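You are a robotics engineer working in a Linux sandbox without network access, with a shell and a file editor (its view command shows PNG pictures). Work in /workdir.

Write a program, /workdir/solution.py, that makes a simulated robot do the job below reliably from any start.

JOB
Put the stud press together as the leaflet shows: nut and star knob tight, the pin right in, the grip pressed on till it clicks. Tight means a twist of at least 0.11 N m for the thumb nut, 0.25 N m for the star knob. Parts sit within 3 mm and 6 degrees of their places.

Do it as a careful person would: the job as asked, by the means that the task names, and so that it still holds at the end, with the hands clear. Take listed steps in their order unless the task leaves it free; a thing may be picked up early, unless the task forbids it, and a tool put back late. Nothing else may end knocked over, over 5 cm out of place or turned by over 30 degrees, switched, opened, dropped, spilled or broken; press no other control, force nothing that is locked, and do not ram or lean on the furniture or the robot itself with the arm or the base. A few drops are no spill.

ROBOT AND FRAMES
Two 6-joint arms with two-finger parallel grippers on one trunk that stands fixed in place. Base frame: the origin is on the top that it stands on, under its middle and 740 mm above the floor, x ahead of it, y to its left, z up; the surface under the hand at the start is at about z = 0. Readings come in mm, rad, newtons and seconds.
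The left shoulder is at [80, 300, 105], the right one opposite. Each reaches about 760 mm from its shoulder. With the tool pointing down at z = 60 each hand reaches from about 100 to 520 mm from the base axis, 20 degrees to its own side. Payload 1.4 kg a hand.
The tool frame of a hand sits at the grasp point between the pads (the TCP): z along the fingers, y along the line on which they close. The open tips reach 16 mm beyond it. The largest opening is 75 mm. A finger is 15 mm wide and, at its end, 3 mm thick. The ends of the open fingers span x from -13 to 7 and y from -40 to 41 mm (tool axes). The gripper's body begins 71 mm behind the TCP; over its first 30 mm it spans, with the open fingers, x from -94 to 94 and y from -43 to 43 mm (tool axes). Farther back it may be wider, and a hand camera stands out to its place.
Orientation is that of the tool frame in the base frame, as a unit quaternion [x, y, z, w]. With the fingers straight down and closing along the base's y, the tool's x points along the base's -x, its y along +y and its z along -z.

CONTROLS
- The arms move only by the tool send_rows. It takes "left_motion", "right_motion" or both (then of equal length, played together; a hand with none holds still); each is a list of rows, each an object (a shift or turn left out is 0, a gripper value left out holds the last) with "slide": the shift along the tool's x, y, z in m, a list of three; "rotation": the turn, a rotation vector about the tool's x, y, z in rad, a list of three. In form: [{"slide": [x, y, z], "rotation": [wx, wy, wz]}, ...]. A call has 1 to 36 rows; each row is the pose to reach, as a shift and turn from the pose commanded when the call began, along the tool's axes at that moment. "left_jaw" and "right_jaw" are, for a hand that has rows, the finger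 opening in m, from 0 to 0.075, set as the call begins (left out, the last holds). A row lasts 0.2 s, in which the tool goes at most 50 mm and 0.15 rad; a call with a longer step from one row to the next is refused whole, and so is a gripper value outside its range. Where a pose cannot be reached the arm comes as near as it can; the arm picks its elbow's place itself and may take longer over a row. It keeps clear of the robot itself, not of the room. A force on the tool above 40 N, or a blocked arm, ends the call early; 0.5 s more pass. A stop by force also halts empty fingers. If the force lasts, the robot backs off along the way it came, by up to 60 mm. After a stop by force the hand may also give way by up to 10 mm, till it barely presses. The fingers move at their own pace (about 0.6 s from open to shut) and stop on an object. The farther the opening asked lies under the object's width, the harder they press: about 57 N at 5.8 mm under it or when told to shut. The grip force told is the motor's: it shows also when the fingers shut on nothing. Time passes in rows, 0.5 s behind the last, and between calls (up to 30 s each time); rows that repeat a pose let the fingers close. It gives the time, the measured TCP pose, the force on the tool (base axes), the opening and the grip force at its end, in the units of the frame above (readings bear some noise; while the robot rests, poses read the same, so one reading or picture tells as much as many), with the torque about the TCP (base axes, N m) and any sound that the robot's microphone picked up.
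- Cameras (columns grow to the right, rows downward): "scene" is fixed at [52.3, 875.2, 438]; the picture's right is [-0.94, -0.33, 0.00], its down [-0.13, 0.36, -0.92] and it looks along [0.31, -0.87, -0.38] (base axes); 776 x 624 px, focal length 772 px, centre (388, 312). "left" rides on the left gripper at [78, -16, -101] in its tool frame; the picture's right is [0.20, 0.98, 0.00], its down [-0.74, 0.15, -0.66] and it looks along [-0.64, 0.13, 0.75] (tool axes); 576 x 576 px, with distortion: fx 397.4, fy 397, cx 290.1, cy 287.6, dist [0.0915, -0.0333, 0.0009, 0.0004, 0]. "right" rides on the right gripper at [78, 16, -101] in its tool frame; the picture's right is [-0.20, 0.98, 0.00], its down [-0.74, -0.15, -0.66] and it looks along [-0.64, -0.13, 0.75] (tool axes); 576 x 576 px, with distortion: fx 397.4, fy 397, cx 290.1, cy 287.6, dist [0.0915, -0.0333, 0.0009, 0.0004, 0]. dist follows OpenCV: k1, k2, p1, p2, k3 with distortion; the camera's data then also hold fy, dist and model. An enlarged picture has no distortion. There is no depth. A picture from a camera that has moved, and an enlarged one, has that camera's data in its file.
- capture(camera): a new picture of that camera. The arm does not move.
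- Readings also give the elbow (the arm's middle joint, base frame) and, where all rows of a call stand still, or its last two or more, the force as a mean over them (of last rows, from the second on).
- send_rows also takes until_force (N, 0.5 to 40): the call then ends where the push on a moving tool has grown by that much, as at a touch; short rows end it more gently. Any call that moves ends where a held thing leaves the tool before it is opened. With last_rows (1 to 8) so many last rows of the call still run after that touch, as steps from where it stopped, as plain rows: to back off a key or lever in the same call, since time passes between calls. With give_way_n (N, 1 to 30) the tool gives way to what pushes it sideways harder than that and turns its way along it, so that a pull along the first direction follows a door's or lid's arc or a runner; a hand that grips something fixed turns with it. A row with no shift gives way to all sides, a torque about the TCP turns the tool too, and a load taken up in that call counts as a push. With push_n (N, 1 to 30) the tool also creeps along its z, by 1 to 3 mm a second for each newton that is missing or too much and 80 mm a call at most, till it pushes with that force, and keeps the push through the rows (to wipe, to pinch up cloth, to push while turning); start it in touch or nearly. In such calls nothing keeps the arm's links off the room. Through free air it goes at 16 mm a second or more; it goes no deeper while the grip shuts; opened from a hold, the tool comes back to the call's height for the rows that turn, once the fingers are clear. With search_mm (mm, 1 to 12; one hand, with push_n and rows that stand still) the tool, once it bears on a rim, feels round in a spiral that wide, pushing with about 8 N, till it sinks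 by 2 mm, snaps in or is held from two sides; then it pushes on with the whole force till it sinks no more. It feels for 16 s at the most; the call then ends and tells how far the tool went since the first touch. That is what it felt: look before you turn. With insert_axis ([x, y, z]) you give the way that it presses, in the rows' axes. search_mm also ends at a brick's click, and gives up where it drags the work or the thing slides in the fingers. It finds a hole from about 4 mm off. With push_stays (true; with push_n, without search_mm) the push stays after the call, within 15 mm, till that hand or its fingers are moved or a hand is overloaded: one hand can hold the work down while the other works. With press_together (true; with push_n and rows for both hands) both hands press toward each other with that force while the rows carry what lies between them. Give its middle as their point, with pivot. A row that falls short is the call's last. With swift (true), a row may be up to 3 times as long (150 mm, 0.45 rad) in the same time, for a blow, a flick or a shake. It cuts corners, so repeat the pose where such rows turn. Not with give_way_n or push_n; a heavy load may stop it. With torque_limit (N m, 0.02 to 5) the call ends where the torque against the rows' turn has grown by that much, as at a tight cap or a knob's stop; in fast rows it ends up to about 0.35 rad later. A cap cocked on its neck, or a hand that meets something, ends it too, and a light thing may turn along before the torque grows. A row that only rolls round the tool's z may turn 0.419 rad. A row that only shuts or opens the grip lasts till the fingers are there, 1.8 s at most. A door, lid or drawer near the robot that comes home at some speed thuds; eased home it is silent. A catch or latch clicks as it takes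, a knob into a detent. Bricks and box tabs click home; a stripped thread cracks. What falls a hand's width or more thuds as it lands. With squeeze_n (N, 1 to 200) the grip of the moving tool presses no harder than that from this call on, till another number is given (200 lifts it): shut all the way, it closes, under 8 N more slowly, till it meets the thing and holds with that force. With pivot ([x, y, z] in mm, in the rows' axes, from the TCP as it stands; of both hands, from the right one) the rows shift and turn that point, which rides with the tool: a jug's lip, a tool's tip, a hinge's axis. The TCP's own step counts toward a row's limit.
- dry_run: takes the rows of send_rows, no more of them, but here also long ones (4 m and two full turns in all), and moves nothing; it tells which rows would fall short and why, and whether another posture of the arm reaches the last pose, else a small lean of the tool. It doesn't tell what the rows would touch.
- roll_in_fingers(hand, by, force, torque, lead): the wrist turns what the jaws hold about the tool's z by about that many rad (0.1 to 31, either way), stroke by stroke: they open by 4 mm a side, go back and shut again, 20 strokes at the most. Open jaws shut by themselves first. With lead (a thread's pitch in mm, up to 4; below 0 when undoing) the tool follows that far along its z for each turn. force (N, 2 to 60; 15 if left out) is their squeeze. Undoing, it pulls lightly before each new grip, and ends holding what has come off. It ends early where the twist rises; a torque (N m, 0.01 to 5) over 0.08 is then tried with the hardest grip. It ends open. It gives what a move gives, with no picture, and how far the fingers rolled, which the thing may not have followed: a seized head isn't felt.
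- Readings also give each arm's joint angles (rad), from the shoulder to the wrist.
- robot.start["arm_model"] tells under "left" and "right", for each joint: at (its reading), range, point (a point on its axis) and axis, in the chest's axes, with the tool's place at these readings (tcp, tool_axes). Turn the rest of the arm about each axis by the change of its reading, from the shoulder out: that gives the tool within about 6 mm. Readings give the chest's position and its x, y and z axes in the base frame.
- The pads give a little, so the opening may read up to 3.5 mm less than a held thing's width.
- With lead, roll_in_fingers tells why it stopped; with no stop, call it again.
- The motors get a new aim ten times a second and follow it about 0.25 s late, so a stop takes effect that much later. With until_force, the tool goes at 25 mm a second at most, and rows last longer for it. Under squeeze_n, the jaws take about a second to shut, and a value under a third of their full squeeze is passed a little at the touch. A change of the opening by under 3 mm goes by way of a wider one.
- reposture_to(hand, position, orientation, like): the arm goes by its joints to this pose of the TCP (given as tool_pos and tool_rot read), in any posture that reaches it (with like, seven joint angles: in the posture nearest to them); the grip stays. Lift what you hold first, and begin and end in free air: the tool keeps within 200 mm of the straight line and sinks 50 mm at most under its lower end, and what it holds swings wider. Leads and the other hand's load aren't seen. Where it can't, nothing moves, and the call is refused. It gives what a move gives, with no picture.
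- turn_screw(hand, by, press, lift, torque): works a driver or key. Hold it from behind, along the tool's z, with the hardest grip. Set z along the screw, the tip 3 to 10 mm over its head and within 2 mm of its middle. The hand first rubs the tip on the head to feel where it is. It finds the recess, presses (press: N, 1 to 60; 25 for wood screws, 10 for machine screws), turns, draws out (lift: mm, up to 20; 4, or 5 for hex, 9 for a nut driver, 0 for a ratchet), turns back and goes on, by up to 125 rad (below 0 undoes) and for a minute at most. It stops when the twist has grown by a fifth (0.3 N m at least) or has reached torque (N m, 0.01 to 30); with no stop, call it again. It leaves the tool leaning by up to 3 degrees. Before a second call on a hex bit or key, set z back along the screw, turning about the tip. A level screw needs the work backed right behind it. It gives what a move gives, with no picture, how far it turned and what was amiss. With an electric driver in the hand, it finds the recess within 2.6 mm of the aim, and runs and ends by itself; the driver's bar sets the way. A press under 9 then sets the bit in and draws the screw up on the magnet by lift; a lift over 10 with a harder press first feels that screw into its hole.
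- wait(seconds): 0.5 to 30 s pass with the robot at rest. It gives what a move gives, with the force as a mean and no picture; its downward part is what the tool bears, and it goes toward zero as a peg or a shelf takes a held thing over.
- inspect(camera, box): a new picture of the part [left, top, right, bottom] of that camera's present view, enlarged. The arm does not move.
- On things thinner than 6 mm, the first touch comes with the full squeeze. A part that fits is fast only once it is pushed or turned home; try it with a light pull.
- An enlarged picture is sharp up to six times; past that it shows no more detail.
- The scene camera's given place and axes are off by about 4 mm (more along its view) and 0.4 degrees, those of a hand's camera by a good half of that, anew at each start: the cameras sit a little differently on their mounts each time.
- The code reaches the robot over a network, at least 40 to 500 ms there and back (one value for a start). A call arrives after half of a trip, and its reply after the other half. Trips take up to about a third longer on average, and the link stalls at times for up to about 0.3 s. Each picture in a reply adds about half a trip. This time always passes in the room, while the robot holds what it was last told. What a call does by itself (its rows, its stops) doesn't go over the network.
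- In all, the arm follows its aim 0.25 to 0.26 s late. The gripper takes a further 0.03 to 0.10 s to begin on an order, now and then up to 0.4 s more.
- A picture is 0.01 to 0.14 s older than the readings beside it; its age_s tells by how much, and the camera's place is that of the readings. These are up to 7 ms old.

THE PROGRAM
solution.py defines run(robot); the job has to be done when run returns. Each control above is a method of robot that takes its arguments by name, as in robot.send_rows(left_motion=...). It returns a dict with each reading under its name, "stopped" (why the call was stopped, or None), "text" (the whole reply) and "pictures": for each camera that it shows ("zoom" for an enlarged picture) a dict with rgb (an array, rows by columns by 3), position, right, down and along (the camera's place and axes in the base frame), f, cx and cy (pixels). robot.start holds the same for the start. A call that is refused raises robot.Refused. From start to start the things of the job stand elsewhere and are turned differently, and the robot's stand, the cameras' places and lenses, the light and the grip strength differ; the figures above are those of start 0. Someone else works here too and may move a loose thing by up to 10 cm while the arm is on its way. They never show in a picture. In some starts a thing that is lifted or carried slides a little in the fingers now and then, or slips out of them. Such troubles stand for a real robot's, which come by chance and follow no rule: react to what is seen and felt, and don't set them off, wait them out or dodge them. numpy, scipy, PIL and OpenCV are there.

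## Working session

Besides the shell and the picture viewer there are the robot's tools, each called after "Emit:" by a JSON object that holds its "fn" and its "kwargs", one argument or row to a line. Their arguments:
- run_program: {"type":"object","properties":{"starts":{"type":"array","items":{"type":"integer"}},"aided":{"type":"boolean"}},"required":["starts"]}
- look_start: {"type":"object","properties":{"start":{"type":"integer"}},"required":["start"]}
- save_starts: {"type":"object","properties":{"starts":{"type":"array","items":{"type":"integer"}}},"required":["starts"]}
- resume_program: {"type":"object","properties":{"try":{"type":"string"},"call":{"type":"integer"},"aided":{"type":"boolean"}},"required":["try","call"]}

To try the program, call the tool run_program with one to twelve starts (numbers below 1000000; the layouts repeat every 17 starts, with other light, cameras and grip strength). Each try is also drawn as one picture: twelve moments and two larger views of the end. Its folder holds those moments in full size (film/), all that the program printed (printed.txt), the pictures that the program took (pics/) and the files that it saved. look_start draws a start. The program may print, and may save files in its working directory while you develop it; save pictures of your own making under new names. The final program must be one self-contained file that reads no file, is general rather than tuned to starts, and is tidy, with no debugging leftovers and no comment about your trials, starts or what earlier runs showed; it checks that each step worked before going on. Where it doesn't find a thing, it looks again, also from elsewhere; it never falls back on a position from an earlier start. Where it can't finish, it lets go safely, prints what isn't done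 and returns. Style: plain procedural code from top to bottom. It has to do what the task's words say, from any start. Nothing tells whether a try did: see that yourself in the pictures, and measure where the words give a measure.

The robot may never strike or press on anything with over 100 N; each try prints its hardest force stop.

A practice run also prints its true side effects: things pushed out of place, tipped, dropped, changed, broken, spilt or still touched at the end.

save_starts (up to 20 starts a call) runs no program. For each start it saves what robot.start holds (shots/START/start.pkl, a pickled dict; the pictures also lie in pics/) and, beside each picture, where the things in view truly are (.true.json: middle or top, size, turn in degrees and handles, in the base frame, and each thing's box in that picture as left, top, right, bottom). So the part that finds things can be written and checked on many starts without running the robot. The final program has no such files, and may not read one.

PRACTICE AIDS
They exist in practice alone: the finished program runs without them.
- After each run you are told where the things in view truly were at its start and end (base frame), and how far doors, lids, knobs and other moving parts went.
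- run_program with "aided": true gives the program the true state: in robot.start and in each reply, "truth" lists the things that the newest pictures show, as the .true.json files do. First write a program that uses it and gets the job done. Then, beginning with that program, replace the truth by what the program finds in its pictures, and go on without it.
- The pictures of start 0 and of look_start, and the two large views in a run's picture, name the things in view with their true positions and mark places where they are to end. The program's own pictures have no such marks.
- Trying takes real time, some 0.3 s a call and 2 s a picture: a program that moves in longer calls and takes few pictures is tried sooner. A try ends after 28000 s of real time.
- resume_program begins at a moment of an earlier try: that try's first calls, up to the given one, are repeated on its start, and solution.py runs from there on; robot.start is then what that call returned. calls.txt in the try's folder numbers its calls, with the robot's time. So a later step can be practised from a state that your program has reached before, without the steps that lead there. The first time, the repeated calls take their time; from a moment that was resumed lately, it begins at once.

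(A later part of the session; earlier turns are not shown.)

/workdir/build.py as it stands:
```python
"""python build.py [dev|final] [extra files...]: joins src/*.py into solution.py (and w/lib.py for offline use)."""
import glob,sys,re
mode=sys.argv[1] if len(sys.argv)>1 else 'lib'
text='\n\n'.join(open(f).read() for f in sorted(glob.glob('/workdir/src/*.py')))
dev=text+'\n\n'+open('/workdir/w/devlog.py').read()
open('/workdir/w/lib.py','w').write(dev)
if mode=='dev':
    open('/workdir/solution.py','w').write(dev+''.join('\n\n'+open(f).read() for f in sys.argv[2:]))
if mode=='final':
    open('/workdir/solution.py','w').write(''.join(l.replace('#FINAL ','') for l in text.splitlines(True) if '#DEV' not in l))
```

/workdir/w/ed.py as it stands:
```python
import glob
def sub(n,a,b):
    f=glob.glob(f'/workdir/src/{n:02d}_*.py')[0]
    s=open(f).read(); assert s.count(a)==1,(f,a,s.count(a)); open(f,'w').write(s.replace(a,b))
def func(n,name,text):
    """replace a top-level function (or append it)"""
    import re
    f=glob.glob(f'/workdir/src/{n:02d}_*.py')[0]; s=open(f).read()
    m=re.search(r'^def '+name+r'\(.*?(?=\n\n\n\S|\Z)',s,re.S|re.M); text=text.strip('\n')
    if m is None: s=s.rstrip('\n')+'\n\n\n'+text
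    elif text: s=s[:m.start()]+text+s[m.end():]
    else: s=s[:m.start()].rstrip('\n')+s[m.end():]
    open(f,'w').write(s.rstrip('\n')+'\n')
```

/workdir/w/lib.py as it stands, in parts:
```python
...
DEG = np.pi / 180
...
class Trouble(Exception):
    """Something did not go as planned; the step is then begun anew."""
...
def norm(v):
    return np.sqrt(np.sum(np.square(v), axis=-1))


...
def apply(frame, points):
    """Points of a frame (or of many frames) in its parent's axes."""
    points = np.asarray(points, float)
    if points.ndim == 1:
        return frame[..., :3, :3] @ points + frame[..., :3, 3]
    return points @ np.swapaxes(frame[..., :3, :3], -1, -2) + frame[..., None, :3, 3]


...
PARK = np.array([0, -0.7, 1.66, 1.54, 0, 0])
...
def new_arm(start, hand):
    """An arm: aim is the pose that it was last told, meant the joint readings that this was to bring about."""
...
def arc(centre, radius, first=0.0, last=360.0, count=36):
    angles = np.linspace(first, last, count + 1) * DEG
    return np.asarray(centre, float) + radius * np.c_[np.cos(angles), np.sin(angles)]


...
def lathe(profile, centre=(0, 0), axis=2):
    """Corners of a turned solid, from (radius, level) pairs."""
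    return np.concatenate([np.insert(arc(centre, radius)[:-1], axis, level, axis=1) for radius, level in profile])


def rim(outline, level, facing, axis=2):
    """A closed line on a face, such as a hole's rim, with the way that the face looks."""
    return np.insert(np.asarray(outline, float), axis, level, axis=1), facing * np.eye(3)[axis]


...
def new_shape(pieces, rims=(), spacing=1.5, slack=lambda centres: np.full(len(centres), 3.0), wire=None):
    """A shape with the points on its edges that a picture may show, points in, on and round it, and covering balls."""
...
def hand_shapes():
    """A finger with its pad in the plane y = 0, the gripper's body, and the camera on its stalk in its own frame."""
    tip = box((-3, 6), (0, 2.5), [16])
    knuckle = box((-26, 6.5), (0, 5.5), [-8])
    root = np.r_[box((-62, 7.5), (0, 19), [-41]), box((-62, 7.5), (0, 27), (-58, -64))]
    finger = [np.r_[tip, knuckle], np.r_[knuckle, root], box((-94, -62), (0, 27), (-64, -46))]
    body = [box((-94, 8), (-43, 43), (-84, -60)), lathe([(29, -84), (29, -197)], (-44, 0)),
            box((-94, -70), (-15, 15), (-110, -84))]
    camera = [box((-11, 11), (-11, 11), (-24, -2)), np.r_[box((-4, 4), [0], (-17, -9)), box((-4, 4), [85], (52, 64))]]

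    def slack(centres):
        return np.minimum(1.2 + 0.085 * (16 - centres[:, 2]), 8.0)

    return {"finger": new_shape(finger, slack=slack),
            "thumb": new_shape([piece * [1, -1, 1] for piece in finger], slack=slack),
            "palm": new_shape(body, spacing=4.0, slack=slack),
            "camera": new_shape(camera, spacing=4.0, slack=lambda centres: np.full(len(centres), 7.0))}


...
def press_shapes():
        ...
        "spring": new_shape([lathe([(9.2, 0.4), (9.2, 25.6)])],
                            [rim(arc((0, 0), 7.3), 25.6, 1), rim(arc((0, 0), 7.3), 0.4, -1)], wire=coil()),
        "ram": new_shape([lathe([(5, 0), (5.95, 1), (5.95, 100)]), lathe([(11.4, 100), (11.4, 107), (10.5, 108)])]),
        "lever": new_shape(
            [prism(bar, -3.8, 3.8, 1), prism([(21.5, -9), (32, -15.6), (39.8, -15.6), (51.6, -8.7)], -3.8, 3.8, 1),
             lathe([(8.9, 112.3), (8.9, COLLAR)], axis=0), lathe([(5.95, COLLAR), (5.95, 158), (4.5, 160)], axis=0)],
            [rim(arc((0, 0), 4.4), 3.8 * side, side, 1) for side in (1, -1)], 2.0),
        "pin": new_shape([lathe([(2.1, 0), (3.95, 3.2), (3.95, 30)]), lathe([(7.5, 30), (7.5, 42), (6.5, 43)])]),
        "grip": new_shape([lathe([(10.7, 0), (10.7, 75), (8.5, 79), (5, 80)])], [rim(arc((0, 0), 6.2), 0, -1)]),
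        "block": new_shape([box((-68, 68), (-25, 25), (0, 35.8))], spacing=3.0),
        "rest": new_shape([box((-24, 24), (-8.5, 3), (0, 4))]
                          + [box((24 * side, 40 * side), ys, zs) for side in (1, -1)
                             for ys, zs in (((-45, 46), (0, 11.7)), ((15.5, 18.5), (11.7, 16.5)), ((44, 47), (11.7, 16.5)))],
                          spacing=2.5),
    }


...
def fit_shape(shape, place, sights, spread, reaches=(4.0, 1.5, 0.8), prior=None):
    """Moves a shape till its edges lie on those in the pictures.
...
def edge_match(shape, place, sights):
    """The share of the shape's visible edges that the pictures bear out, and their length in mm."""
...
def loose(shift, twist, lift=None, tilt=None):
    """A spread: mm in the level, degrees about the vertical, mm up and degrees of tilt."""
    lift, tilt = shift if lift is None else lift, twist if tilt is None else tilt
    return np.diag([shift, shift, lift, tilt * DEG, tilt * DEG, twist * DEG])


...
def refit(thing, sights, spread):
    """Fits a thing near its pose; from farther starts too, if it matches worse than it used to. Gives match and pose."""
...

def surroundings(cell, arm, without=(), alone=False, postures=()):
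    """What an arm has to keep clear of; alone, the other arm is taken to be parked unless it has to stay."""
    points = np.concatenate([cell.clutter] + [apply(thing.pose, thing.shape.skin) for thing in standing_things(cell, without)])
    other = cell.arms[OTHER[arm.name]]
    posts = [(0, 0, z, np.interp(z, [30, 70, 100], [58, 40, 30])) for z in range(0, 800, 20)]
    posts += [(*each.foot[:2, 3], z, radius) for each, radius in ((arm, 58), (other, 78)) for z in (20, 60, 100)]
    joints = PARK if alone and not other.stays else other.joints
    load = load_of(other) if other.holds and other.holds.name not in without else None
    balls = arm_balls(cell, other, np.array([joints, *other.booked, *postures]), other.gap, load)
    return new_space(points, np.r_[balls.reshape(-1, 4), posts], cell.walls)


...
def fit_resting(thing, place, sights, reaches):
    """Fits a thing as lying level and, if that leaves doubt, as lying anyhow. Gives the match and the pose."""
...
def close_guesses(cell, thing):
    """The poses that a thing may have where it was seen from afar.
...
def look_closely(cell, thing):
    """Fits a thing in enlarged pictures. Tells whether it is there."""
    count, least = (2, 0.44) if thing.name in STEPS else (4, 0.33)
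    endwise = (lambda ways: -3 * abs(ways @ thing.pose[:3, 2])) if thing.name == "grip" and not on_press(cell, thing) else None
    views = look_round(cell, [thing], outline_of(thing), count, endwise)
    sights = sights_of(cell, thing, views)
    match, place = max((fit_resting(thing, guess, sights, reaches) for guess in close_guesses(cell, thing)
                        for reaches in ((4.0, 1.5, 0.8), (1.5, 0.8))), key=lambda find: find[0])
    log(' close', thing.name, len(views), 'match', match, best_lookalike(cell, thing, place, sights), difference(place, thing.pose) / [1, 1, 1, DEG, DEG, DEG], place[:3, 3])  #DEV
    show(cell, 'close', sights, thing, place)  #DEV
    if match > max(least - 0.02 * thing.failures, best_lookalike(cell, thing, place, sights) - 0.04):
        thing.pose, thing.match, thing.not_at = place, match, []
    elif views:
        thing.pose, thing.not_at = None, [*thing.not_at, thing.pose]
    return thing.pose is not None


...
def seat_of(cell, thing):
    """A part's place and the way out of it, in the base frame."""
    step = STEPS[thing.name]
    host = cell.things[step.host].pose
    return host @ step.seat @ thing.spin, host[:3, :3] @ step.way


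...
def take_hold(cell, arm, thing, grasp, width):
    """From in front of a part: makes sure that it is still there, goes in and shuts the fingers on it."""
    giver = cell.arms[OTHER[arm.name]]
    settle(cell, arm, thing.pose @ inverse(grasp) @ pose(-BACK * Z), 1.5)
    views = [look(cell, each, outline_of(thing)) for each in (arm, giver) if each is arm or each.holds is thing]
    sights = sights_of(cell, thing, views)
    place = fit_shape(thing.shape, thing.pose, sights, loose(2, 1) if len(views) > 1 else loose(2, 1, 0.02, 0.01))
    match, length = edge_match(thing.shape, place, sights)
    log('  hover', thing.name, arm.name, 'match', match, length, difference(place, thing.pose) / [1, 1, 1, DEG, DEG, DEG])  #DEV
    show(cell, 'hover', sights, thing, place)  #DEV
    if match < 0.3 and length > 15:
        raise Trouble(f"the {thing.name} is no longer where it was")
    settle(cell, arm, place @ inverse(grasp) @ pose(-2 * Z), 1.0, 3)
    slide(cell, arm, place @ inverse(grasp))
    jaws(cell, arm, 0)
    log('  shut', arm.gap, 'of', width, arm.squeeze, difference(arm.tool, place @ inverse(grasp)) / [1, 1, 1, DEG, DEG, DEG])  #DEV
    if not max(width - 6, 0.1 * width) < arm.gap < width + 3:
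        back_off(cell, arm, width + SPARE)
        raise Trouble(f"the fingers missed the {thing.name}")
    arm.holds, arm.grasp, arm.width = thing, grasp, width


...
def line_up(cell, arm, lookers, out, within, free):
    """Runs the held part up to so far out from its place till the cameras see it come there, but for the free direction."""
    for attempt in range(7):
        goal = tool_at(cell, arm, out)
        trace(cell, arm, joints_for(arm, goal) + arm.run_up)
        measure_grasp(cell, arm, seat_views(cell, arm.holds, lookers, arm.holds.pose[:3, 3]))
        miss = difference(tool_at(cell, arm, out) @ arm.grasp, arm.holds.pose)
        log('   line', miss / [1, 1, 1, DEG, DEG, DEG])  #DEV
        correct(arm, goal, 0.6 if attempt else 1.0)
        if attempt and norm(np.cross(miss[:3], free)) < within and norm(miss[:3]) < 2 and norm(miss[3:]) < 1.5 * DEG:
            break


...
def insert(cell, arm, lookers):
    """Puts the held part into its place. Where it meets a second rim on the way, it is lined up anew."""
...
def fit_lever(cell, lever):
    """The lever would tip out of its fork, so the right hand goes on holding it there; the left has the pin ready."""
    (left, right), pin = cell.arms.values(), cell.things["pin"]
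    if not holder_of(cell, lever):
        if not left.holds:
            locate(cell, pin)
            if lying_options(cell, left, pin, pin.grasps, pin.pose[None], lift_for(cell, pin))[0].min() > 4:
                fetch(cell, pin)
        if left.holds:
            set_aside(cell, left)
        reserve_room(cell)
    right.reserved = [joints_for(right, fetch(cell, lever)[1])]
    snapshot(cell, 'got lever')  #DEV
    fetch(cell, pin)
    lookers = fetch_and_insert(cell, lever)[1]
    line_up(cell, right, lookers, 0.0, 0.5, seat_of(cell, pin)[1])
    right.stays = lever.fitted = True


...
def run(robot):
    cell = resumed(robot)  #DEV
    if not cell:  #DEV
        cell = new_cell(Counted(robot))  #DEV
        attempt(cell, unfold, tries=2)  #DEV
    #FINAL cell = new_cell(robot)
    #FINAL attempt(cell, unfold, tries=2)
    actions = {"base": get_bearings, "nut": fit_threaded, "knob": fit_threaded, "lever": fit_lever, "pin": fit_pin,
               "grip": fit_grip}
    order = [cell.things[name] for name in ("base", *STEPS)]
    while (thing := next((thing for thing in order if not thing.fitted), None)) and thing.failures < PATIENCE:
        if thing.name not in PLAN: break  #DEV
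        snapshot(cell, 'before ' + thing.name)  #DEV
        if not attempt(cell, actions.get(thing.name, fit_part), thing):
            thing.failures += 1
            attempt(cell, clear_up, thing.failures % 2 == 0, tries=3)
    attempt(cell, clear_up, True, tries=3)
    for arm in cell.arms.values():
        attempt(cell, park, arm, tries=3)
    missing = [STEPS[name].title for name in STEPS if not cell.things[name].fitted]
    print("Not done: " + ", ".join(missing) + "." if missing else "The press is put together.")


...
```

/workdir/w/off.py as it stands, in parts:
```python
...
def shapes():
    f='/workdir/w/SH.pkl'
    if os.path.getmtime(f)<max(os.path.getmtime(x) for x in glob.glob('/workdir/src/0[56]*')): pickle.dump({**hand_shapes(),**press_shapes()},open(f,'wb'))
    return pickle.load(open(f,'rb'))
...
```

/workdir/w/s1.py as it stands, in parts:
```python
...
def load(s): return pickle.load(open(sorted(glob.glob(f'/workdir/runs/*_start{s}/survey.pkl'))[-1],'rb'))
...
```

```bash
cd /workdir/w && cp -r ../src src_bak4 && cat > e5.py <<'E'
from ed import *
sub(8,'''    posts = [(0, 0, z, np.interp(z, [30, 70, 100], [58, 40, 30])) for z in range(0, 800, 20)]
    posts += [(*each.foot[:2, 3], z, radius) for each, radius in ((arm, 58), (other, 78)) for z in (20, 60, 100)]
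    joints = PARK''','''    joints = PARK''')
sub(8,'np.r_[balls.reshape(-1, 4), posts]','np.r_[balls.reshape(-1, 4), stand_balls(cell, arm)]')
sub(8,'''def surroundings(cell''','''def stand_balls(cell, arm):
    """Balls that cover the robot's mast, the arms' feet and the plates under them."""
    balls = [(0, 0, z, np.interp(z, [30, 70, 100, 430, 500], [58, 40, 30, 30, 59])) for z in range(0, 800, 20)]
    for each in cell.arms.values():
        balls += [(*apply(each.foot, [0, 0, z]), 58 if each is arm else 78) for z in (20, 60, 100)]
        balls += [(*apply(each.foot, [x, y, 22]), 41) for x in (-14, 12) for y in range(-72, 73, 18)]
    return balls


def surroundings(cell''')
sub(13,'''    """Runs the held part up to so far out from its place till the cameras see it come there, but for the free direction."""
''','''    """Runs the held part up to so far out from its place till the cameras see it come there, but for the free direction.

    Gives what it still misses by.
    """
''')
sub(13,'''        if attempt and norm(np.cross(miss[:3], free)) < within and norm(miss[:3]) < 2 and norm(miss[3:]) < 1.5 * DEG:
            break
''','''        across = norm(np.cross(miss[:3], free))
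        if attempt and across < max(within, 0.2 * attempt) and norm(miss[:3]) < 2 and norm(miss[3:]) < 1.5 * DEG:
            break
    return across
''')
sub(13,'''    line_up(cell, right, lookers, 0.0, 0.5, seat_of(cell, pin)[1])
''','''    if line_up(cell, right, lookers, 0.0, 0.6, seat_of(cell, pin)[1]) > 1.8:
        raise Trouble("the lever's hole is not in line with the fork's")
''')
sub(12,'''    place = fit_shape(thing.shape, thing.pose, sights, loose(2, 1) if len(views) > 1 else loose(2, 1, 0.02, 0.01))
''','''    place = refit(thing, sights, loose(2, 1) if len(views) > 1 else loose(2, 1, 0.02, 0.01))[1]
''')
sub(12,'if match < 0.3 and length > 15:','if match < 0.38 - 0.02 * thing.failures and length > 15:')
sub(14,'''"knob": fit_threaded, "lever": fit_lever, "pin": fit_pin,
               "grip": fit_grip}''','''"knob": fit_threaded, "ram": fit_ram, "lever": fit_lever,
               "pin": fit_pin, "grip": fit_grip}''')
sub(6,'''        "grip": new_shape([lathe([(10.7, 0), (10.7, 75), (8.5, 79), (5, 80)])], [rim(arc((0, 0), 6.2), 0, -1)]),
''','''        "grip": new_shape([sleeve], [bore]),
        "grip with its bore stressed": new_shape([sleeve], 6 * [bore]),
''')
sub(6,'''    return {
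        "base": new_shape(''','''    sleeve, bore = lathe([(10.7, 0), (10.7, 75), (8.5, 79), (5, 80)]), rim(arc((0, 0), 6.2), 0, -1)
    return {
        "base": new_shape(''')
sub(10,'''    match, place = max((fit_resting(thing, guess, sights, reaches) for guess in close_guesses(cell, thing)
                        for reaches in ((4.0, 1.5, 0.8), (1.5, 0.8))), key=lambda find: find[0])
''','''    finds = [fit_resting(thing, guess, sights, reaches) for guess in close_guesses(cell, thing)
             for reaches in ((4.0, 1.5, 0.8), (1.5, 0.8))]
    if thing.name == "grip":
        match, place = max(finds, key=lambda find: edge_match(cell.shapes["grip with its bore stressed"], find[1], sights)[0])
    else:
        match, place = max(finds, key=lambda find: find[0])
''')
E
python3 e5.py && cd .. && python3 build.py dev w/plan.py && cat w/devlog.py w/plan.py && python3 -c "
import sys; sys.path.insert(0,'w')
import pickle; from lib import *
s=pickle.load(open('shots/0/start.pkl','rb')); print(new_arm(s,'left').foot)"
```

```text
import os as _os, time as _time, pickle as _pickle
np.set_printoptions(precision=2, suppress=True, linewidth=220)
_LOG = open('log.txt', 'w') if '/runs/' in _os.getcwd() else None
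_T0 = _time.time()
def log(*a):
    a = [f'{x:.2f}' if isinstance(x, (float, np.floating)) else x for x in a]
    print(f'[{_time.time()-_T0:.0f}]', *a, file=_LOG, flush=True)
def overlay(view, items, screens=(), crop=None, size=480, col=(0,255,255)):
    im = view.rgb[..., ::-1].copy(); o=np.zeros(2); k=size/im.shape[0]
    if crop is not None:
        px=project(view,crop); h=np.ptp(px,axis=0).max()/2+10; c=(px.min(0)+px.max(0))/2; o=c-h; k=size/(2*h)
    else: o=o-.5+.5/k
    im=cv2.warpAffine(im,np.array([[k,0,-o[0]*k],[0,k,-o[1]*k]]),(size,size),flags=cv2.INTER_CUBIC)
    im=(255*(im/255)**.75).astype(np.uint8)
    for shape,place in items:
        e,out=seen_edges(view,shape,place,[s for s in list(screens)+list(items) if s[1] is not place])
        for p in np.round((project(view,apply(place,e[:,:3]))-o)*k).astype(int):
            if 0<=p[0]<size and 0<=p[1]<size: im[p[1]:p[1]+2,p[0]:p[0]+2]=col
    return im[::-1,::-1].copy() if view.camera!='scene' else im
_N=[0]
def show(cell, tag, sights, thing, place):
    if _LOG is None or not sights: return
    _N[0]+=1; ims=[]
    for view,screens in sights:
        items=[(thing.shape,place)]
        if tag in('grasp','seated') and thing.name in STEPS:
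            h=cell.things[STEPS[thing.name].host]
            if h.pose is not None: items.append((h.shape,h.pose))
        ims.append(overlay(view,items,screens,size=576))
    cv2.imwrite(f'{_N[0]:03d}_{tag}_{thing.name}.jpg',np.hstack(ims)); log('      pic',_N[0])
    vs=[]
    for v,s in sights:
        w=Record(**v.__dict__); w.shades=w.colours=None; w.rgb=cv2.imencode('.png',v.rgb)[1]
        names={id(x):n for n,x in cell.shapes.items()}; w.screens=[(names[id(a)],b) for a,b in s]; vs.append(w)
    _pickle.dump((thing.name,thing.pose,place,vs),open(f'{_N[0]:03d}.pkl','wb'))
class Counted:
    def __init__(s, robot, n=0): s.r=robot; s.n=n; s.start=robot.start; s.Refused=robot.Refused; s.t=0; s.f=open('replies.txt','w')
    def __getattr__(s, name):
        f=getattr(s.r,name)
        def call(**k):
            s.n+=1; r=f(**k); s.t=r.get('t',s.t)
            print('#',s.n,name,{a:(len(b) if 'motion' in a else b) for a,b in k.items()},'\n'+r['text'],file=s.f,flush=True)
            for l in r['text'].splitlines():
                if any(w in l.lower() for w in ('sound','heard','click','thud','crack','microphone')): log('SOUND',s.n,l)
            return r
        return call
def keep(cell, tag, views):
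    robot,cell.robot=cell.robot,None
    _pickle.dump((cell,views,None,{}),open(f'{tag}.pkl','wb')); cell.robot=robot
def snapshot(cell, tag):
    robot=cell.robot; r=robot.wait(seconds=0.5); cell.robot=None
    _pickle.dump((robot.n,cell),open(f'snap_{robot.n}.pkl','wb')); cell.robot=robot
    open('/workdir/w/snaps.txt','a').write(f"{_os.getcwd()}/snap_{robot.n}.pkl {r['t']} {sum(r['left_tool_pos'])+sum(r['right_tool_pos'])}\n")
    log('SNAP',tag,'call',robot.n,'t',r['t'],'cpu',_time.process_time())
    if tag in HOOKS: HOOKS.pop(tag)(cell)
HOOKS={}
def resumed(robot):
    S=robot.start
    if S['t']<1: return None
    rows=[l.split() for l in open('/workdir/w/snaps.txt')]
    f=min(rows,key=lambda r:abs(float(r[1])-S['t'])+abs(float(r[2])-sum(S['left_tool_pos'])-sum(S['right_tool_pos'])))
    n,cell=_pickle.load(open(f[0],'rb')); log('RESUMED',f,S['t']); cell.robot=Counted(robot,n)
    cell.shapes.update(press_shapes())
    for t in cell.things.values(): t.grasps=possible_grasps(cell.shapes,t.name); t.pairs=None; t.shape=cell.shapes[t.name]
    take_readings(cell,S)
    for a in cell.arms.values(): a.__dict__.setdefault('balked',np.zeros((0,6)))
    for t in cell.things.values():
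        t.__dict__.setdefault('handled',False); t.failures=0
    return cell
def record(arm):
    if _LOG: open('rec.txt','a').write(' '.join(map(str,[SIDE[arm.name],int(arm.holds is not None),*unchain(inverse(arm.foot)@arm.aim),*arm.motors,*arm.force,*arm.torque]))+'\n')
PLAN=['base',*STEPS]
PATIENCE=4
[[  1.   0.   0.  60.]
 [  0.   1.   0. 300.]
 [  0.   0.   1.   0.]
 [  0.   0.   0.   1.]]
```

```bash
cd /workdir/w && python3 -c "
from ed import *
sub(8,'[x, y, 22]), 41) for x in (-14, 12) for y in range(-72, 73, 18)]','[x, y, 28]), 42) for x in (-20, 18) for y in range(-80, 81, 20)]')" && cd .. && python3 build.py dev w/plan.py && cd w && (timeout 500 python3 mock.py 4 2>&1 | tail -5 &  timeout 500 python3 mock.py 7 2>&1 | tail -5; wait)
```

```text
The press is put together.
LAYOUT 7 unfitted [] calls 530 pics 211 t 1715 cpu 64
The press is put together.
LAYOUT 4 unfitted [] calls 473 pics 183 t 1554 cpu 76
```

Emit:
{"fn": "run_program", "kwargs": {
  "starts": [61,62,63,64,65,66,67,68]
}}

```text
start 61: the program ran to its end; ended at 2279 s after 964 calls; force stops 0; side effects: none; picture: runs/022_start61/film.png
truly, at the start (base frame, mm): lower die middle [320.0, 197.0, 37.0], turned -90.0 degrees; edge guide middle [230.0, 235.0, 10.0], turned -60.0 degrees; press head middle [394.0, -39.0, 48.0], turned -96.0 degrees; return spring middle [341.0, -185.0, 13.0], turned 162.0 degrees; press lever middle [190.0, -269.0, 16.0], turned -2.0 degrees; pivot pin middle [455.0, 203.0, 22.0], turned -83.0 degrees; thumb nut middle [106.0, -16.0, 12.0], turned 100.0 degrees; star knob middle [190.0, -41.0, 13.0], turned -98.0 degrees; lever grip middle [247.0, -261.0, 23.0], turned -2.0 degrees; letter s type middle [325.0, 433.0, 24.0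], turned -90.0 degrees; parts block middle [320.0, 152.0, 18.0], turned -90.0 degrees; figure four type middle [325.0, 475.0, 24.0], turned 90.0 degrees; lever rest middle [217.0, -260.0, 9.0], turned -92.0 degrees; type stick middle [325.0, 475.0, 9.0], turned -90.0 degrees; press leaflet middle [567.0, -132.0, 133.0], turned -86.0 degrees; letter t type middle [325.0, 517.0, 24.0], turned -90.0 degrees
truly, at the end (base frame, mm): lower die middle [300.0, -98.0, 25.0], turned 28.0 degrees; edge guide middle [300.0, -56.0, 34.0], turned -92.0 degrees; press head middle [300.0, -52.0, 153.0], turned -90.0 degrees; return spring middle [301.0, -98.0, 158.0], turned -105.0 degrees; press ram middle [300.0, -97.0, 125.0], turned -136.0 degrees; press lever middle [297.0, -135.0, 198.0], turned -93.0 degrees; pivot pin middle [296.0, -61.0, 190.0], turned -90.0 degrees; thumb nut middle [300.0, -53.0, 40.0], turned 46.0 degrees; star knob middle [302.0, -10.0, 157.0], turned -11.0 degrees; lever grip middle [294.0, -218.0, 211.0], turned -3.0 degrees; lever rest middle [217.0, -260.0, 9.0], turned -91.0 degrees; letter s type middle [325.0, 433.0, 24.0], turned -90.0 degrees; letter l type middle [230.0, 475.0, 24.0], turned -90.0 degrees; parts block middle [320.0, 152.0, 18.0], turned -90.0 degrees; type stick middle [230.0, 475.0, 9.0], turned -90.0 degrees; figure four type middle [325.0, 475.0, 24.0], turned 90.0 degrees
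Trouble: the guide is no longer where it was
The press is put together.

start 62: the program ran to its end; ended at 2348 s after 879 calls; force stops 0; side effects: none; picture: runs/022_start62/film.png
truly, at the start (base frame, mm): lower die middle [366.0, 229.0, 37.0], turned -83.0 degrees; edge guide middle [444.0, -77.0, 10.0], turned -88.0 degrees; press head middle [433.0, -272.0, 48.0], turned 130.0 degrees; return spring middle [108.0, 101.0, 13.0], turned -20.0 degrees; press ram middle [371.0, 185.0, 58.0], turned -83.0 degrees; press lever middle [168.0, -151.0, 16.0], turned -13.0 degrees; pivot pin middle [403.0, 71.0, 22.0], turned 44.0 degrees; thumb nut middle [317.0, 78.0, 12.0], turned 84.0 degrees; star knob middle [215.0, 33.0, 13.0], turned -146.0 degrees; lever grip middle [226.0, -156.0, 23.0], turned -13.0 degrees; parts block middle [371.0, 185.0, 18.0], turned -83.0 degrees; letter s type middle [375.0, 433.0, 24.0], turned -90.0 degrees; figure four type middle [375.0, 475.0, 24.0], turned 90.0 degrees; type stick middle [375.0, 475.0, 9.0], turned -90.0 degrees; letter l type middle [280.0, 475.0, 24.0], turned -90.0 degrees; type stick middle [280.0, 475.0, 9.0], turned -90.0 degrees
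truly, at the end (base frame, mm): lower die middle [350.0, -98.0, 25.0], turned -82.0 degrees; edge guide middle [350.0, -56.0, 34.0], turned -92.0 degrees; press head middle [350.0, -52.0, 153.0], turned -90.0 degrees; return spring middle [351.0, -98.0, 158.0], turned -99.0 degrees; press ram middle [350.0, -98.0, 125.0], turned -104.0 degrees; press lever middle [349.0, -136.0, 197.0], turned -89.0 degrees; pivot pin middle [345.0, -62.0, 190.0], turned -90.0 degrees; thumb nut middle [350.0, -53.0, 40.0], turned 161.0 degrees; star knob middle [349.0, -12.0, 158.0], turned -122.0 degrees; lever grip middle [347.0, -219.0, 211.0], turned -1.0 degrees; lever rest middle [195.0, -148.0, 9.0], turned -103.0 degrees; letter l type middle [280.0, 475.0, 24.0], turned -90.0 degrees; parts block middle [371.0, 184.0, 18.0], turned -83.0 degrees; type stick middle [280.0, 475.0, 9.0], turned -90.0 degrees; letter s type middle [375.0, 433.0, 24.0], turned -90.0 degrees; letter z type middle [280.0, 517.0, 24.0], turned -90.0 degrees
The press is put together.

start 63: the program ran to its end; ended at 2269 s after 936 calls; force stops 0; side effects: none; picture: runs/022_start63/film.png
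truly, at the start (base frame, mm): lower die middle [286.0, 119.0, 37.0], turned -63.0 degrees; edge guide middle [448.0, 52.0, 10.0], turned 31.0 degrees; press head middle [437.0, -218.0, 48.0], turned 159.0 degrees; return spring middle [334.0, -283.0, 13.0], turned -42.0 degrees; press ram middle [306.0, 79.0, 58.0], turned -63.0 degrees; press lever middle [217.0, -329.0, 16.0], turned 36.0 degrees; pivot pin middle [326.0, 39.0, 28.0], turned -63.0 degrees; thumb nut middle [106.0, -73.0, 12.0], turned -53.0 degrees; star knob middle [260.0, -111.0, 13.0], turned 151.0 degrees; lever grip middle [257.0, -287.0, 23.0], turned 36.0 degrees; letter s type middle [375.0, 383.0, 24.0], turned -90.0 degrees; figure four type middle [375.0, 425.0, 24.0], turned 90.0 degrees; type stick middle [375.0, 425.0, 9.0], turned -90.0 degrees; lever rest middle [233.0, -305.0, 9.0], turned -54.0 degrees; parts block middle [306.0, 79.0, 18.0], turned -63.0 degrees; press leaflet middle [629.0, -130.0, 133.0], turned -90.0 degrees
truly, at the end (base frame, mm): lower die middle [350.0, -148.0, 25.0], turned -152.0 degrees; edge guide middle [350.0, -105.0, 34.0], turned -90.0 degrees; press head middle [350.0, -102.0, 153.0], turned -90.0 degrees; return spring middle [349.0, -147.0, 158.0], turned 86.0 degrees; press ram middle [350.0, -148.0, 125.0], turned -2.0 degrees; press lever middle [349.0, -185.0, 198.0], turned -90.0 degrees; pivot pin middle [345.0, -111.0, 190.0], turned 89.0 degrees; thumb nut middle [350.0, -103.0, 40.0], turned -8.0 degrees; star knob middle [349.0, -58.0, 157.0], turned 123.0 degrees; lever grip middle [349.0, -268.0, 211.0], turned -5.0 degrees; lever rest middle [233.0, -305.0, 9.0], turned -53.0 degrees; letter s type middle [375.0, 383.0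, 24.0], turned -90.0 degrees; type stick middle [375.0, 425.0, 9.0], turned -90.0 degrees; parts block middle [306.0, 78.0, 18.0], turned -63.0 degrees
The press is put together.

start 64: the program ran to its end; ended at 2691 s after 992 calls; force stops 0; side effects: none; picture: runs/022_start64/film.png
truly, at the start (base frame, mm): lower die middle [377.0, 140.0, 37.0], turned -88.0 degrees; edge guide middle [217.0, 290.0, 10.0], turned 2.0 degrees; press head middle [138.0, -62.0, 48.0], turned 11.0 degrees; return spring middle [266.0, -177.0, 13.0], turned -131.0 degrees; press ram middle [379.0, 95.0, 58.0], turned -88.0 degrees; press lever middle [187.0, -301.0, 16.0], turned 30.0 degrees; pivot pin middle [331.0, -2.0, 22.0], turned 133.0 degrees; thumb nut middle [166.0, 189.0, 12.0], turned 155.0 degrees; star knob middle [162.0, 42.0, 13.0], turned 1.0 degrees; lever grip middle [232.0, -264.0, 23.0], turned 30.0 degrees; letter s type middle [275.0, 433.0, 24.0], turned -90.0 degrees; lever rest middle [206.0, -279.0, 9.0], turned -60.0 degrees; parts block middle [379.0, 95.0, 18.0], turned -88.0 degrees; type stick middle [275.0, 475.0, 9.0], turned -90.0 degrees; press leaflet middle [531.0, -66.0, 133.0], turned -90.0 degrees; type stick middle [180.0, 475.0, 9.0], turned -90.0 degrees
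truly, at the end (base frame, mm): lower die middle [250.0, -98.0, 25.0], turned -124.0 degrees; edge guide middle [250.0, -55.0, 34.0], turned -89.0 degrees; press head middle [250.0, -52.0, 153.0], turned -90.0 degrees; return spring middle [249.0, -97.0, 158.0], turned -153.0 degrees; press ram middle [250.0, -97.0, 125.0], turned -49.0 degrees; press lever middle [247.0, -135.0, 198.0], turned -94.0 degrees; pivot pin middle [246.0, -61.0, 190.0], turned 89.0 degrees; thumb nut middle [250.0, -53.0, 40.0], turned -156.0 degrees; star knob middle [251.0, -8.0, 157.0], turned 58.0 degrees; lever grip middle [244.0, -218.0, 211.0], turned -5.0 degrees; lever rest middle [207.0, -279.0, 9.0], turned -60.0 degrees; letter s type middle [275.0, 433.0, 24.0], turned -90.0 degrees; type stick middle [180.0, 475.0, 9.0], turned -90.0 degrees; type stick middle [275.0, 475.0, 9.0], turned -90.0 degrees; parts block middle [379.0, 94.0, 18.0], turned -88.0 degrees; press leaflet middle [531.0, -66.0, 133.0], turned -90.0 degrees
Trouble: the guide would not go in
The press is put together.

start 65: the program ran to its end; ended at 2315 s after 1007 calls; force stops 0; side effects: none; picture: runs/022_start65/film.png
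truly, at the start (base frame, mm): lower die middle [270.0, 163.0, 37.0], turned -84.0 degrees; edge guide middle [273.0, -175.0, 10.0], turned 2.0 degrees; press head middle [449.0, -277.0, 48.0], turned 149.0 degrees; return spring middle [455.0, -191.0, 13.0], turned -113.0 degrees; press ram middle [275.0, 118.0, 58.0], turned -84.0 degrees; press lever middle [180.0, -281.0, 16.0], turned 11.0 degrees; pivot pin middle [369.0, 46.0, 22.0], turned 149.0 degrees; thumb nut middle [116.0, 95.0, 12.0], turned -30.0 degrees; star knob middle [155.0, 38.0, 13.0], turned 149.0 degrees; lever grip middle [235.0, -260.0, 23.0], turned 11.0 degrees; letter s type middle [375.0, 433.0, 24.0], turned -90.0 degrees; type stick middle [375.0, 475.0, 9.0], turned -90.0 degrees; lever rest middle [206.0, -266.0, 9.0], turned -79.0 degrees; parts block middle [275.0, 118.0, 18.0], turned -84.0 degrees; type stick middle [280.0, 475.0, 9.0], turned -90.0 degrees; letter t type middle [375.0, 517.0, 24.0], turned -90.0 degrees
truly, at the end (base frame, mm): lower die middle [350.0, -98.0, 25.0], turned 38.0 degrees; edge guide middle [349.0, -56.0, 34.0], turned -91.0 degrees; press head middle [352.0, -52.0, 153.0], turned -88.0 degrees; return spring middle [354.0, -98.0, 158.0], turned -15.0 degrees; press ram middle [353.0, -97.0, 125.0], turned -57.0 degrees; press lever middle [350.0, -136.0, 197.0], turned -89.0 degrees; pivot pin middle [347.0, -62.0, 190.0], turned 92.0 degrees; thumb nut middle [350.0, -53.0, 40.0], turned -110.0 degrees; star knob middle [349.0, -11.0, 158.0], turned -127.0 degrees; lever grip middle [348.0, -219.0, 211.0], turned -1.0 degrees; lever rest middle [206.0, -266.0, 9.0], turned -79.0 degrees; parts block middle [275.0, 117.0, 18.0], turned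 -84.0 degrees; type stick middle [280.0, 475.0, 9.0], turned -90.0 degrees; letter z type middle [280.0, 517.0, 24.0], turned -90.0 degrees; figure four type middle [375.0, 475.0, 24.0], turned 90.0 degrees; type stick middle [375.0, 475.0, 9.0], turned -90.0 degrees
Trouble: the spring does not sit right
The press is put together.

start 66: the program ran to its end; ended at 3102 s after 1152 calls; force stops 0; side effects: none; picture: runs/022_start66/film.png
truly, at the start (base frame, mm): lower die middle [271.0, 187.0, 37.0], turned -60.0 degrees; edge guide middle [424.0, -139.0, 10.0], turned -148.0 degrees; press head middle [201.0, -163.0, 48.0], turned 92.0 degrees; return spring middle [534.0, 136.0, 13.0], turned 109.0 degrees; press ram middle [293.0, 148.0, 58.0], turned -60.0 degrees; press lever middle [343.0, -271.0, 16.0], turned 3.0 degrees; pivot pin middle [442.0, 9.0, 22.0], turned 71.0 degrees; thumb nut middle [173.0, 58.0, 12.0], turned 19.0 degrees; star knob middle [270.0, -112.0, 13.0], turned -21.0 degrees; lever grip middle [400.0, -258.0, 23.0], turned 3.0 degrees; lever rest middle [370.0, -260.0, 9.0], turned -87.0 degrees; letter s type middle [375.0, 433.0, 24.0], turned -90.0 degrees; parts block middle [293.0, 148.0, 18.0], turned -60.0 degrees; type stick middle [375.0, 475.0, 9.0], turned -90.0 degrees; type stick middle [280.0, 475.0, 9.0], turned -90.0 degrees; letter t type middle [375.0, 517.0, 24.0], turned -90.0 degrees
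truly, at the end (base frame, mm): lower die middle [350.0, -98.0, 25.0], turned -14.0 degrees; edge guide middle [350.0, -56.0, 34.0], turned -89.0 degrees; press head middle [350.0, -52.0, 153.0], turned -90.0 degrees; return spring middle [349.0, -97.0, 158.0], turned 144.0 degrees; press ram middle [350.0, -97.0, 125.0], turned -93.0 degrees; press lever middle [349.0, -135.0, 198.0], turned -90.0 degrees; pivot pin middle [344.0, -61.0, 190.0], turned 90.0 degrees; thumb nut middle [350.0, -53.0, 40.0], turned 35.0 degrees; star knob middle [351.0, -12.0, 157.0], turned -57.0 degrees; lever grip middle [349.0, -218.0, 211.0], turned -1.0 degrees; lever rest middle [370.0, -260.0, 9.0], turned -86.0 degrees; parts block middle [293.0, 148.0, 18.0], turned -60.0 degrees; type stick middle [280.0, 475.0, 9.0], turned -90.0 degrees; letter s type middle [375.0, 433.0, 24.0], turned -90.0 degrees; letter z type middle [280.0, 517.0, 24.0], turned -90.0 degrees; type stick middle [375.0, 475.0, 9.0], turned -90.0 degrees
Trouble: the head slipped out of the fingers
Trouble: the spring slipped out of the fingers
Trouble: the spring does not sit right
The press is put together.

start 67: the program ran to its end; ended at 2676 s after 981 calls; force stops 0; side effects: none; picture: runs/022_start67/film.png
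truly, at the start (base frame, mm): lower die middle [416.0, 309.0, 37.0], turned -93.0 degrees; edge guide middle [442.0, 6.0, 10.0], turned 157.0 degrees; press head middle [96.0, -90.0, 48.0], turned 65.0 degrees; return spring middle [124.0, 37.0, 13.0], turned -125.0 degrees; press ram middle [414.0, 264.0, 58.0], turned -93.0 degrees; press lever middle [376.0, -129.0, 16.0], turned -37.0 degrees; pivot pin middle [436.0, 140.0, 22.0], turned 104.0 degrees; thumb nut middle [250.0, 306.0, 12.0], turned 75.0 degrees; lever grip middle [428.0, -156.0, 23.0], turned -37.0 degrees; parts block middle [414.0, 264.0, 18.0], turned -93.0 degrees; lever rest middle [404.0, -138.0, 9.0], turned -127.0 degrees; letter s type middle [375.0, 533.0, 24.0], turned -90.0 degrees; letter l type middle [280.0, 575.0, 24.0], turned -90.0 degrees; type stick middle [280.0, 575.0, 9.0], turned -90.0 degrees; press leaflet middle [591.0, -58.0, 133.0], turned -91.0 degrees; type stick middle [375.0, 575.0, 9.0], turned -90.0 degrees
truly, at the end (base frame, mm): edge guide middle [351.0, 44.0, 34.0], turned -89.0 degrees; press head middle [350.0, 48.0, 153.0], turned -90.0 degrees; return spring middle [350.0, 2.0, 158.0], turned 165.0 degrees; press ram middle [350.0, 3.0, 125.0], turned -62.0 degrees; press lever middle [349.0, -35.0, 198.0], turned -91.0 degrees; pivot pin middle [345.0, 39.0, 190.0], turned 90.0 degrees; thumb nut middle [350.0, 47.0, 40.0], turned -67.0 degrees; star knob middle [348.0, 91.0, 157.0], turned 160.0 degrees; lever grip middle [349.0, -118.0, 211.0], turned 0.0 degrees; parts block middle [414.0, 263.0, 18.0], turned -93.0 degrees; lever rest middle [404.0, -138.0, 9.0], turned -127.0 degrees; letter s type middle [375.0, 533.0, 24.0], turned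 -90.0 degrees; letter l type middle [280.0, 575.0, 24.0], turned -90.0 degrees; type stick middle [280.0, 575.0, 9.0], turned -90.0 degrees; letter z type middle [280.0, 617.0, 24.0], turned -90.0 degrees; type stick middle [375.0, 575.0, 9.0], turned -90.0 degrees
Trouble: the knob is no longer where it was
The press is put together.

start 68: the program ran to its end; ended at 2941 s after 1280 calls; force stops 0; side effects: none; picture: runs/022_start68/film.png
truly, at the start (base frame, mm): lower die middle [425.0, 359.0, 37.0], turned -81.0 degrees; edge guide middle [337.0, 425.0, 10.0], turned -94.0 degrees; press head middle [447.0, -68.0, 48.0], turned -49.0 degrees; return spring middle [338.0, 317.0, 13.0], turned -55.0 degrees; press ram middle [432.0, 314.0, 58.0], turned -81.0 degrees; press lever middle [257.0, -181.0, 16.0], turned 9.0 degrees; pivot pin middle [469.0, 104.0, 22.0], turned -27.0 degrees; thumb nut middle [336.0, 230.0, 12.0], turned 84.0 degrees; star knob middle [219.0, 165.0, 13.0], turned 68.0 degrees; parts block middle [432.0, 314.0, 18.0], turned -81.0 degrees; lever rest middle [283.0, -167.0, 9.0], turned -81.0 degrees; letter s type middle [375.0, 583.0, 24.0], turned -90.0 degrees; press leaflet middle [630.0, 71.0, 133.0], turned -91.0 degrees; figure four type middle [375.0, 625.0, 24.0], turned 90.0 degrees; type stick middle [375.0, 625.0, 9.0], turned -90.0 degrees; letter l type middle [280.0, 625.0, 24.0], turned -90.0 degrees
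truly, at the end (base frame, mm): lower die middle [350.0, 52.0, 25.0], turned 177.0 degrees; edge guide middle [350.0, 94.0, 34.0], turned -93.0 degrees; press head middle [350.0, 98.0, 153.0], turned -90.0 degrees; return spring middle [350.0, 53.0, 158.0], turned -82.0 degrees; press ram middle [350.0, 52.0, 125.0], turned -45.0 degrees; press lever middle [348.0, 15.0, 198.0], turned -89.0 degrees; pivot pin middle [344.0, 89.0, 190.0], turned -90.0 degrees; thumb nut middle [350.0, 97.0, 40.0], turned -157.0 degrees; star knob middle [349.0, 141.0, 157.0], turned 133.0 degrees; lever grip middle [347.0, -68.0, 211.0], turned 1.0 degrees; lever rest middle [283.0, -167.0, 9.0], turned -81.0 degrees; parts block middle [432.0, 313.0, 18.0], turned -81.0 degrees; letter s type middle [375.0, 583.0, 24.0], turned -90.0 degrees; letter l type middle [280.0, 625.0, 24.0], turned -90.0 degrees; type stick middle [280.0, 625.0, 9.0], turned -90.0 degrees; figure four type middle [375.0, 625.0, 24.0], turned 90.0 degrees
Trouble: the nut is not on its thread
Trouble: no way was found to get the nut to its place
The press is put together.
```

```bash
cd /workdir; for r in 61 62 63 64 65 66 67 68; do echo == $r; grep "TROUBLE\|SOUND\|seated spring\|before ram" runs/022_start$r/log.txt | tr -s ' ' | cut -c1-110; done
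```

```text
== 61
[317] TROUBLE the guide is no longer where it was
[1235] seated spring match 0.79 [-0.3 1.71 0.14] [-0.54 -1.62 -0.3 0.09 -0.16 29.12]
[1236] SNAP before ram call 660 t 1593.00 cpu 160.77
[1280] seated spring match 0.82 [0.17 1.78 0.32] [-1.21 -1.3 0.17 -0.15 -0.24 36.32]
[1316] seated spring match 0.85 [-0.32 0.9 0.56] [ 0.63 -0.65 -0.32 -0.29 0.42 30.75]
[1821] SOUND 932 heard: snap
== 62
[1216] seated spring match 0.80 [-0.72 0.66 0.51] [-0.57 -0.34 -0.72 0.37 -0.36 5.79]
[1218] SNAP before ram call 578 t 1583.10 cpu 121.25
[1281] seated spring match 0.83 [-1.25 1.21 0.04] [ 0.23 -1.19 -1.25 -0.04 -0.02 5.84]
[1321] seated spring match 0.79 [-0.81 0.08 0.19] [ 0.05 0.07 -0.81 -0.15 -0.12 -4.27]
[1898] SOUND 862 heard: snap
== 63
[1193] seated spring match 0.79 [-0.54 0.9 0.15] [ 0.9 -0.03 -0.54 -0.03 -0.14 -7.52]
[1194] SNAP before ram call 634 t 1569.10 cpu 127.58
[1260] seated spring match 0.78 [-0.28 0.35 0.61] [ 0.25 0.24 -0.28 -0.37 -0.44 -17.46]
[1315] seated spring match 0.77 [-0.45 0.23 0.38] [-0.14 0.18 -0.45 0.27 -0.23 12.86]
[1768] SOUND 917 heard: snap
== 64
[537] TROUBLE the guide would not go in
[1487] seated spring match 0.78 [-0.12 0.22 0.55] [-0.04 0.21 -0.12 0.18 -0.51 -7.99]
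[1489] SNAP before ram call 680 t 1893.80 cpu 167.20
[1531] seated spring match 0.79 [0.09 0.96 0.58] [ -0.95 0.17 0.08 -0.49 -0.25 -17.74]
[1564] seated spring match 0.76 [-0.43 0.92 0.18] [ -0.92 0.03 -0.43 0.19 0.06 -10.26]
[2088] SOUND 958 heard: snap
== 65
[1189] seated spring match 0.79 [-0.33 3.98 0.64] [-2.92 -2.71 -0.33 -0.16 -0.63 13.9 ]
[1189] TROUBLE the spring does not sit right
[1266] seated spring match 0.78 [-0.62 0.52 0.42] [-0.14 -0.5 -0.62 -0.09 0.41 -0.73]
[1268] SNAP before ram call 668 t 1579.90 cpu 136.59
[1321] seated spring match 0.83 [-0.61 0.72 0.4 ] [-0.03 -0.72 -0.61 -0.32 -0.25 -9.86]
[1376] seated spring match 0.81 [-0.63 0.58 0.4 ] [ 0.57 0.09 -0.63 0.37 -0.15 2.14]
[1919] SOUND 991 heard: snap
== 66
[845] TROUBLE the head slipped out of the fingers
[1407] SOUND 699 heard: thud
[1407] TROUBLE the spring slipped out of the fingers
[1655] seated spring match 0.84 [-0.75 2.53 0.36] [-2.47 0.54 -0.76 -0.22 -0.27 4.6 ]
[1655] TROUBLE the spring does not sit right
[1668] SNAP before ram call 858 t 2364.40 cpu 188.60
[1717] seated spring match 0.86 [-1.44 1.44 0.09] [-1.38 -0.42 -1.44 -0.04 -0.04 14.41]
[1753] seated spring match 0.78 [-0.66 0.92 0.68] [-0.43 0.81 -0.66 0.51 -0.39 11.01]
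[2251] SOUND 1135 heard: snap
== 67
[869] TROUBLE the knob is no longer where it was
[1379] seated spring match 0.80 [-0.7 1.28 0.6 ] [-0.51 -1.18 -0.69 0.19 -0.39 50.36]
[1381] SNAP before ram call 676 t 1898.80 cpu 144.51
[1441] seated spring match 0.84 [-0.85 1.31 0.26] [ 0.33 -1.27 -0.84 -0.35 0.11 81.71]
[1496] seated spring match 0.82 [-0.65 0.21 0.16] [-0.21 0.01 -0.65 -0.09 0.35 53.1 ]
[1974] SOUND 965 heard: snap
== 68
[448] TROUBLE the nut is not on its thread
[794] TROUBLE no way was found to get the nut to its place
[1691] seated spring match 0.78 [-0.79 1. 0.47] [ -0.36 -0.93 -0.79 0.51 0.07 -11.9 ]
[1692] SNAP before ram call 991 t 2265.10 cpu 165.55
[1739] seated spring match 0.82 [-1.24 1.4 0.24] [ 0.77 -1.17 -1.23 0.13 -0.21 -1.18]
[1795] seated spring match 0.80 [-0.64 0.1 1.11] [ 0.08 -0.07 -0.64 -1.01 -0.41 -10.65]
[2226] SOUND 1262 heard: snap
```

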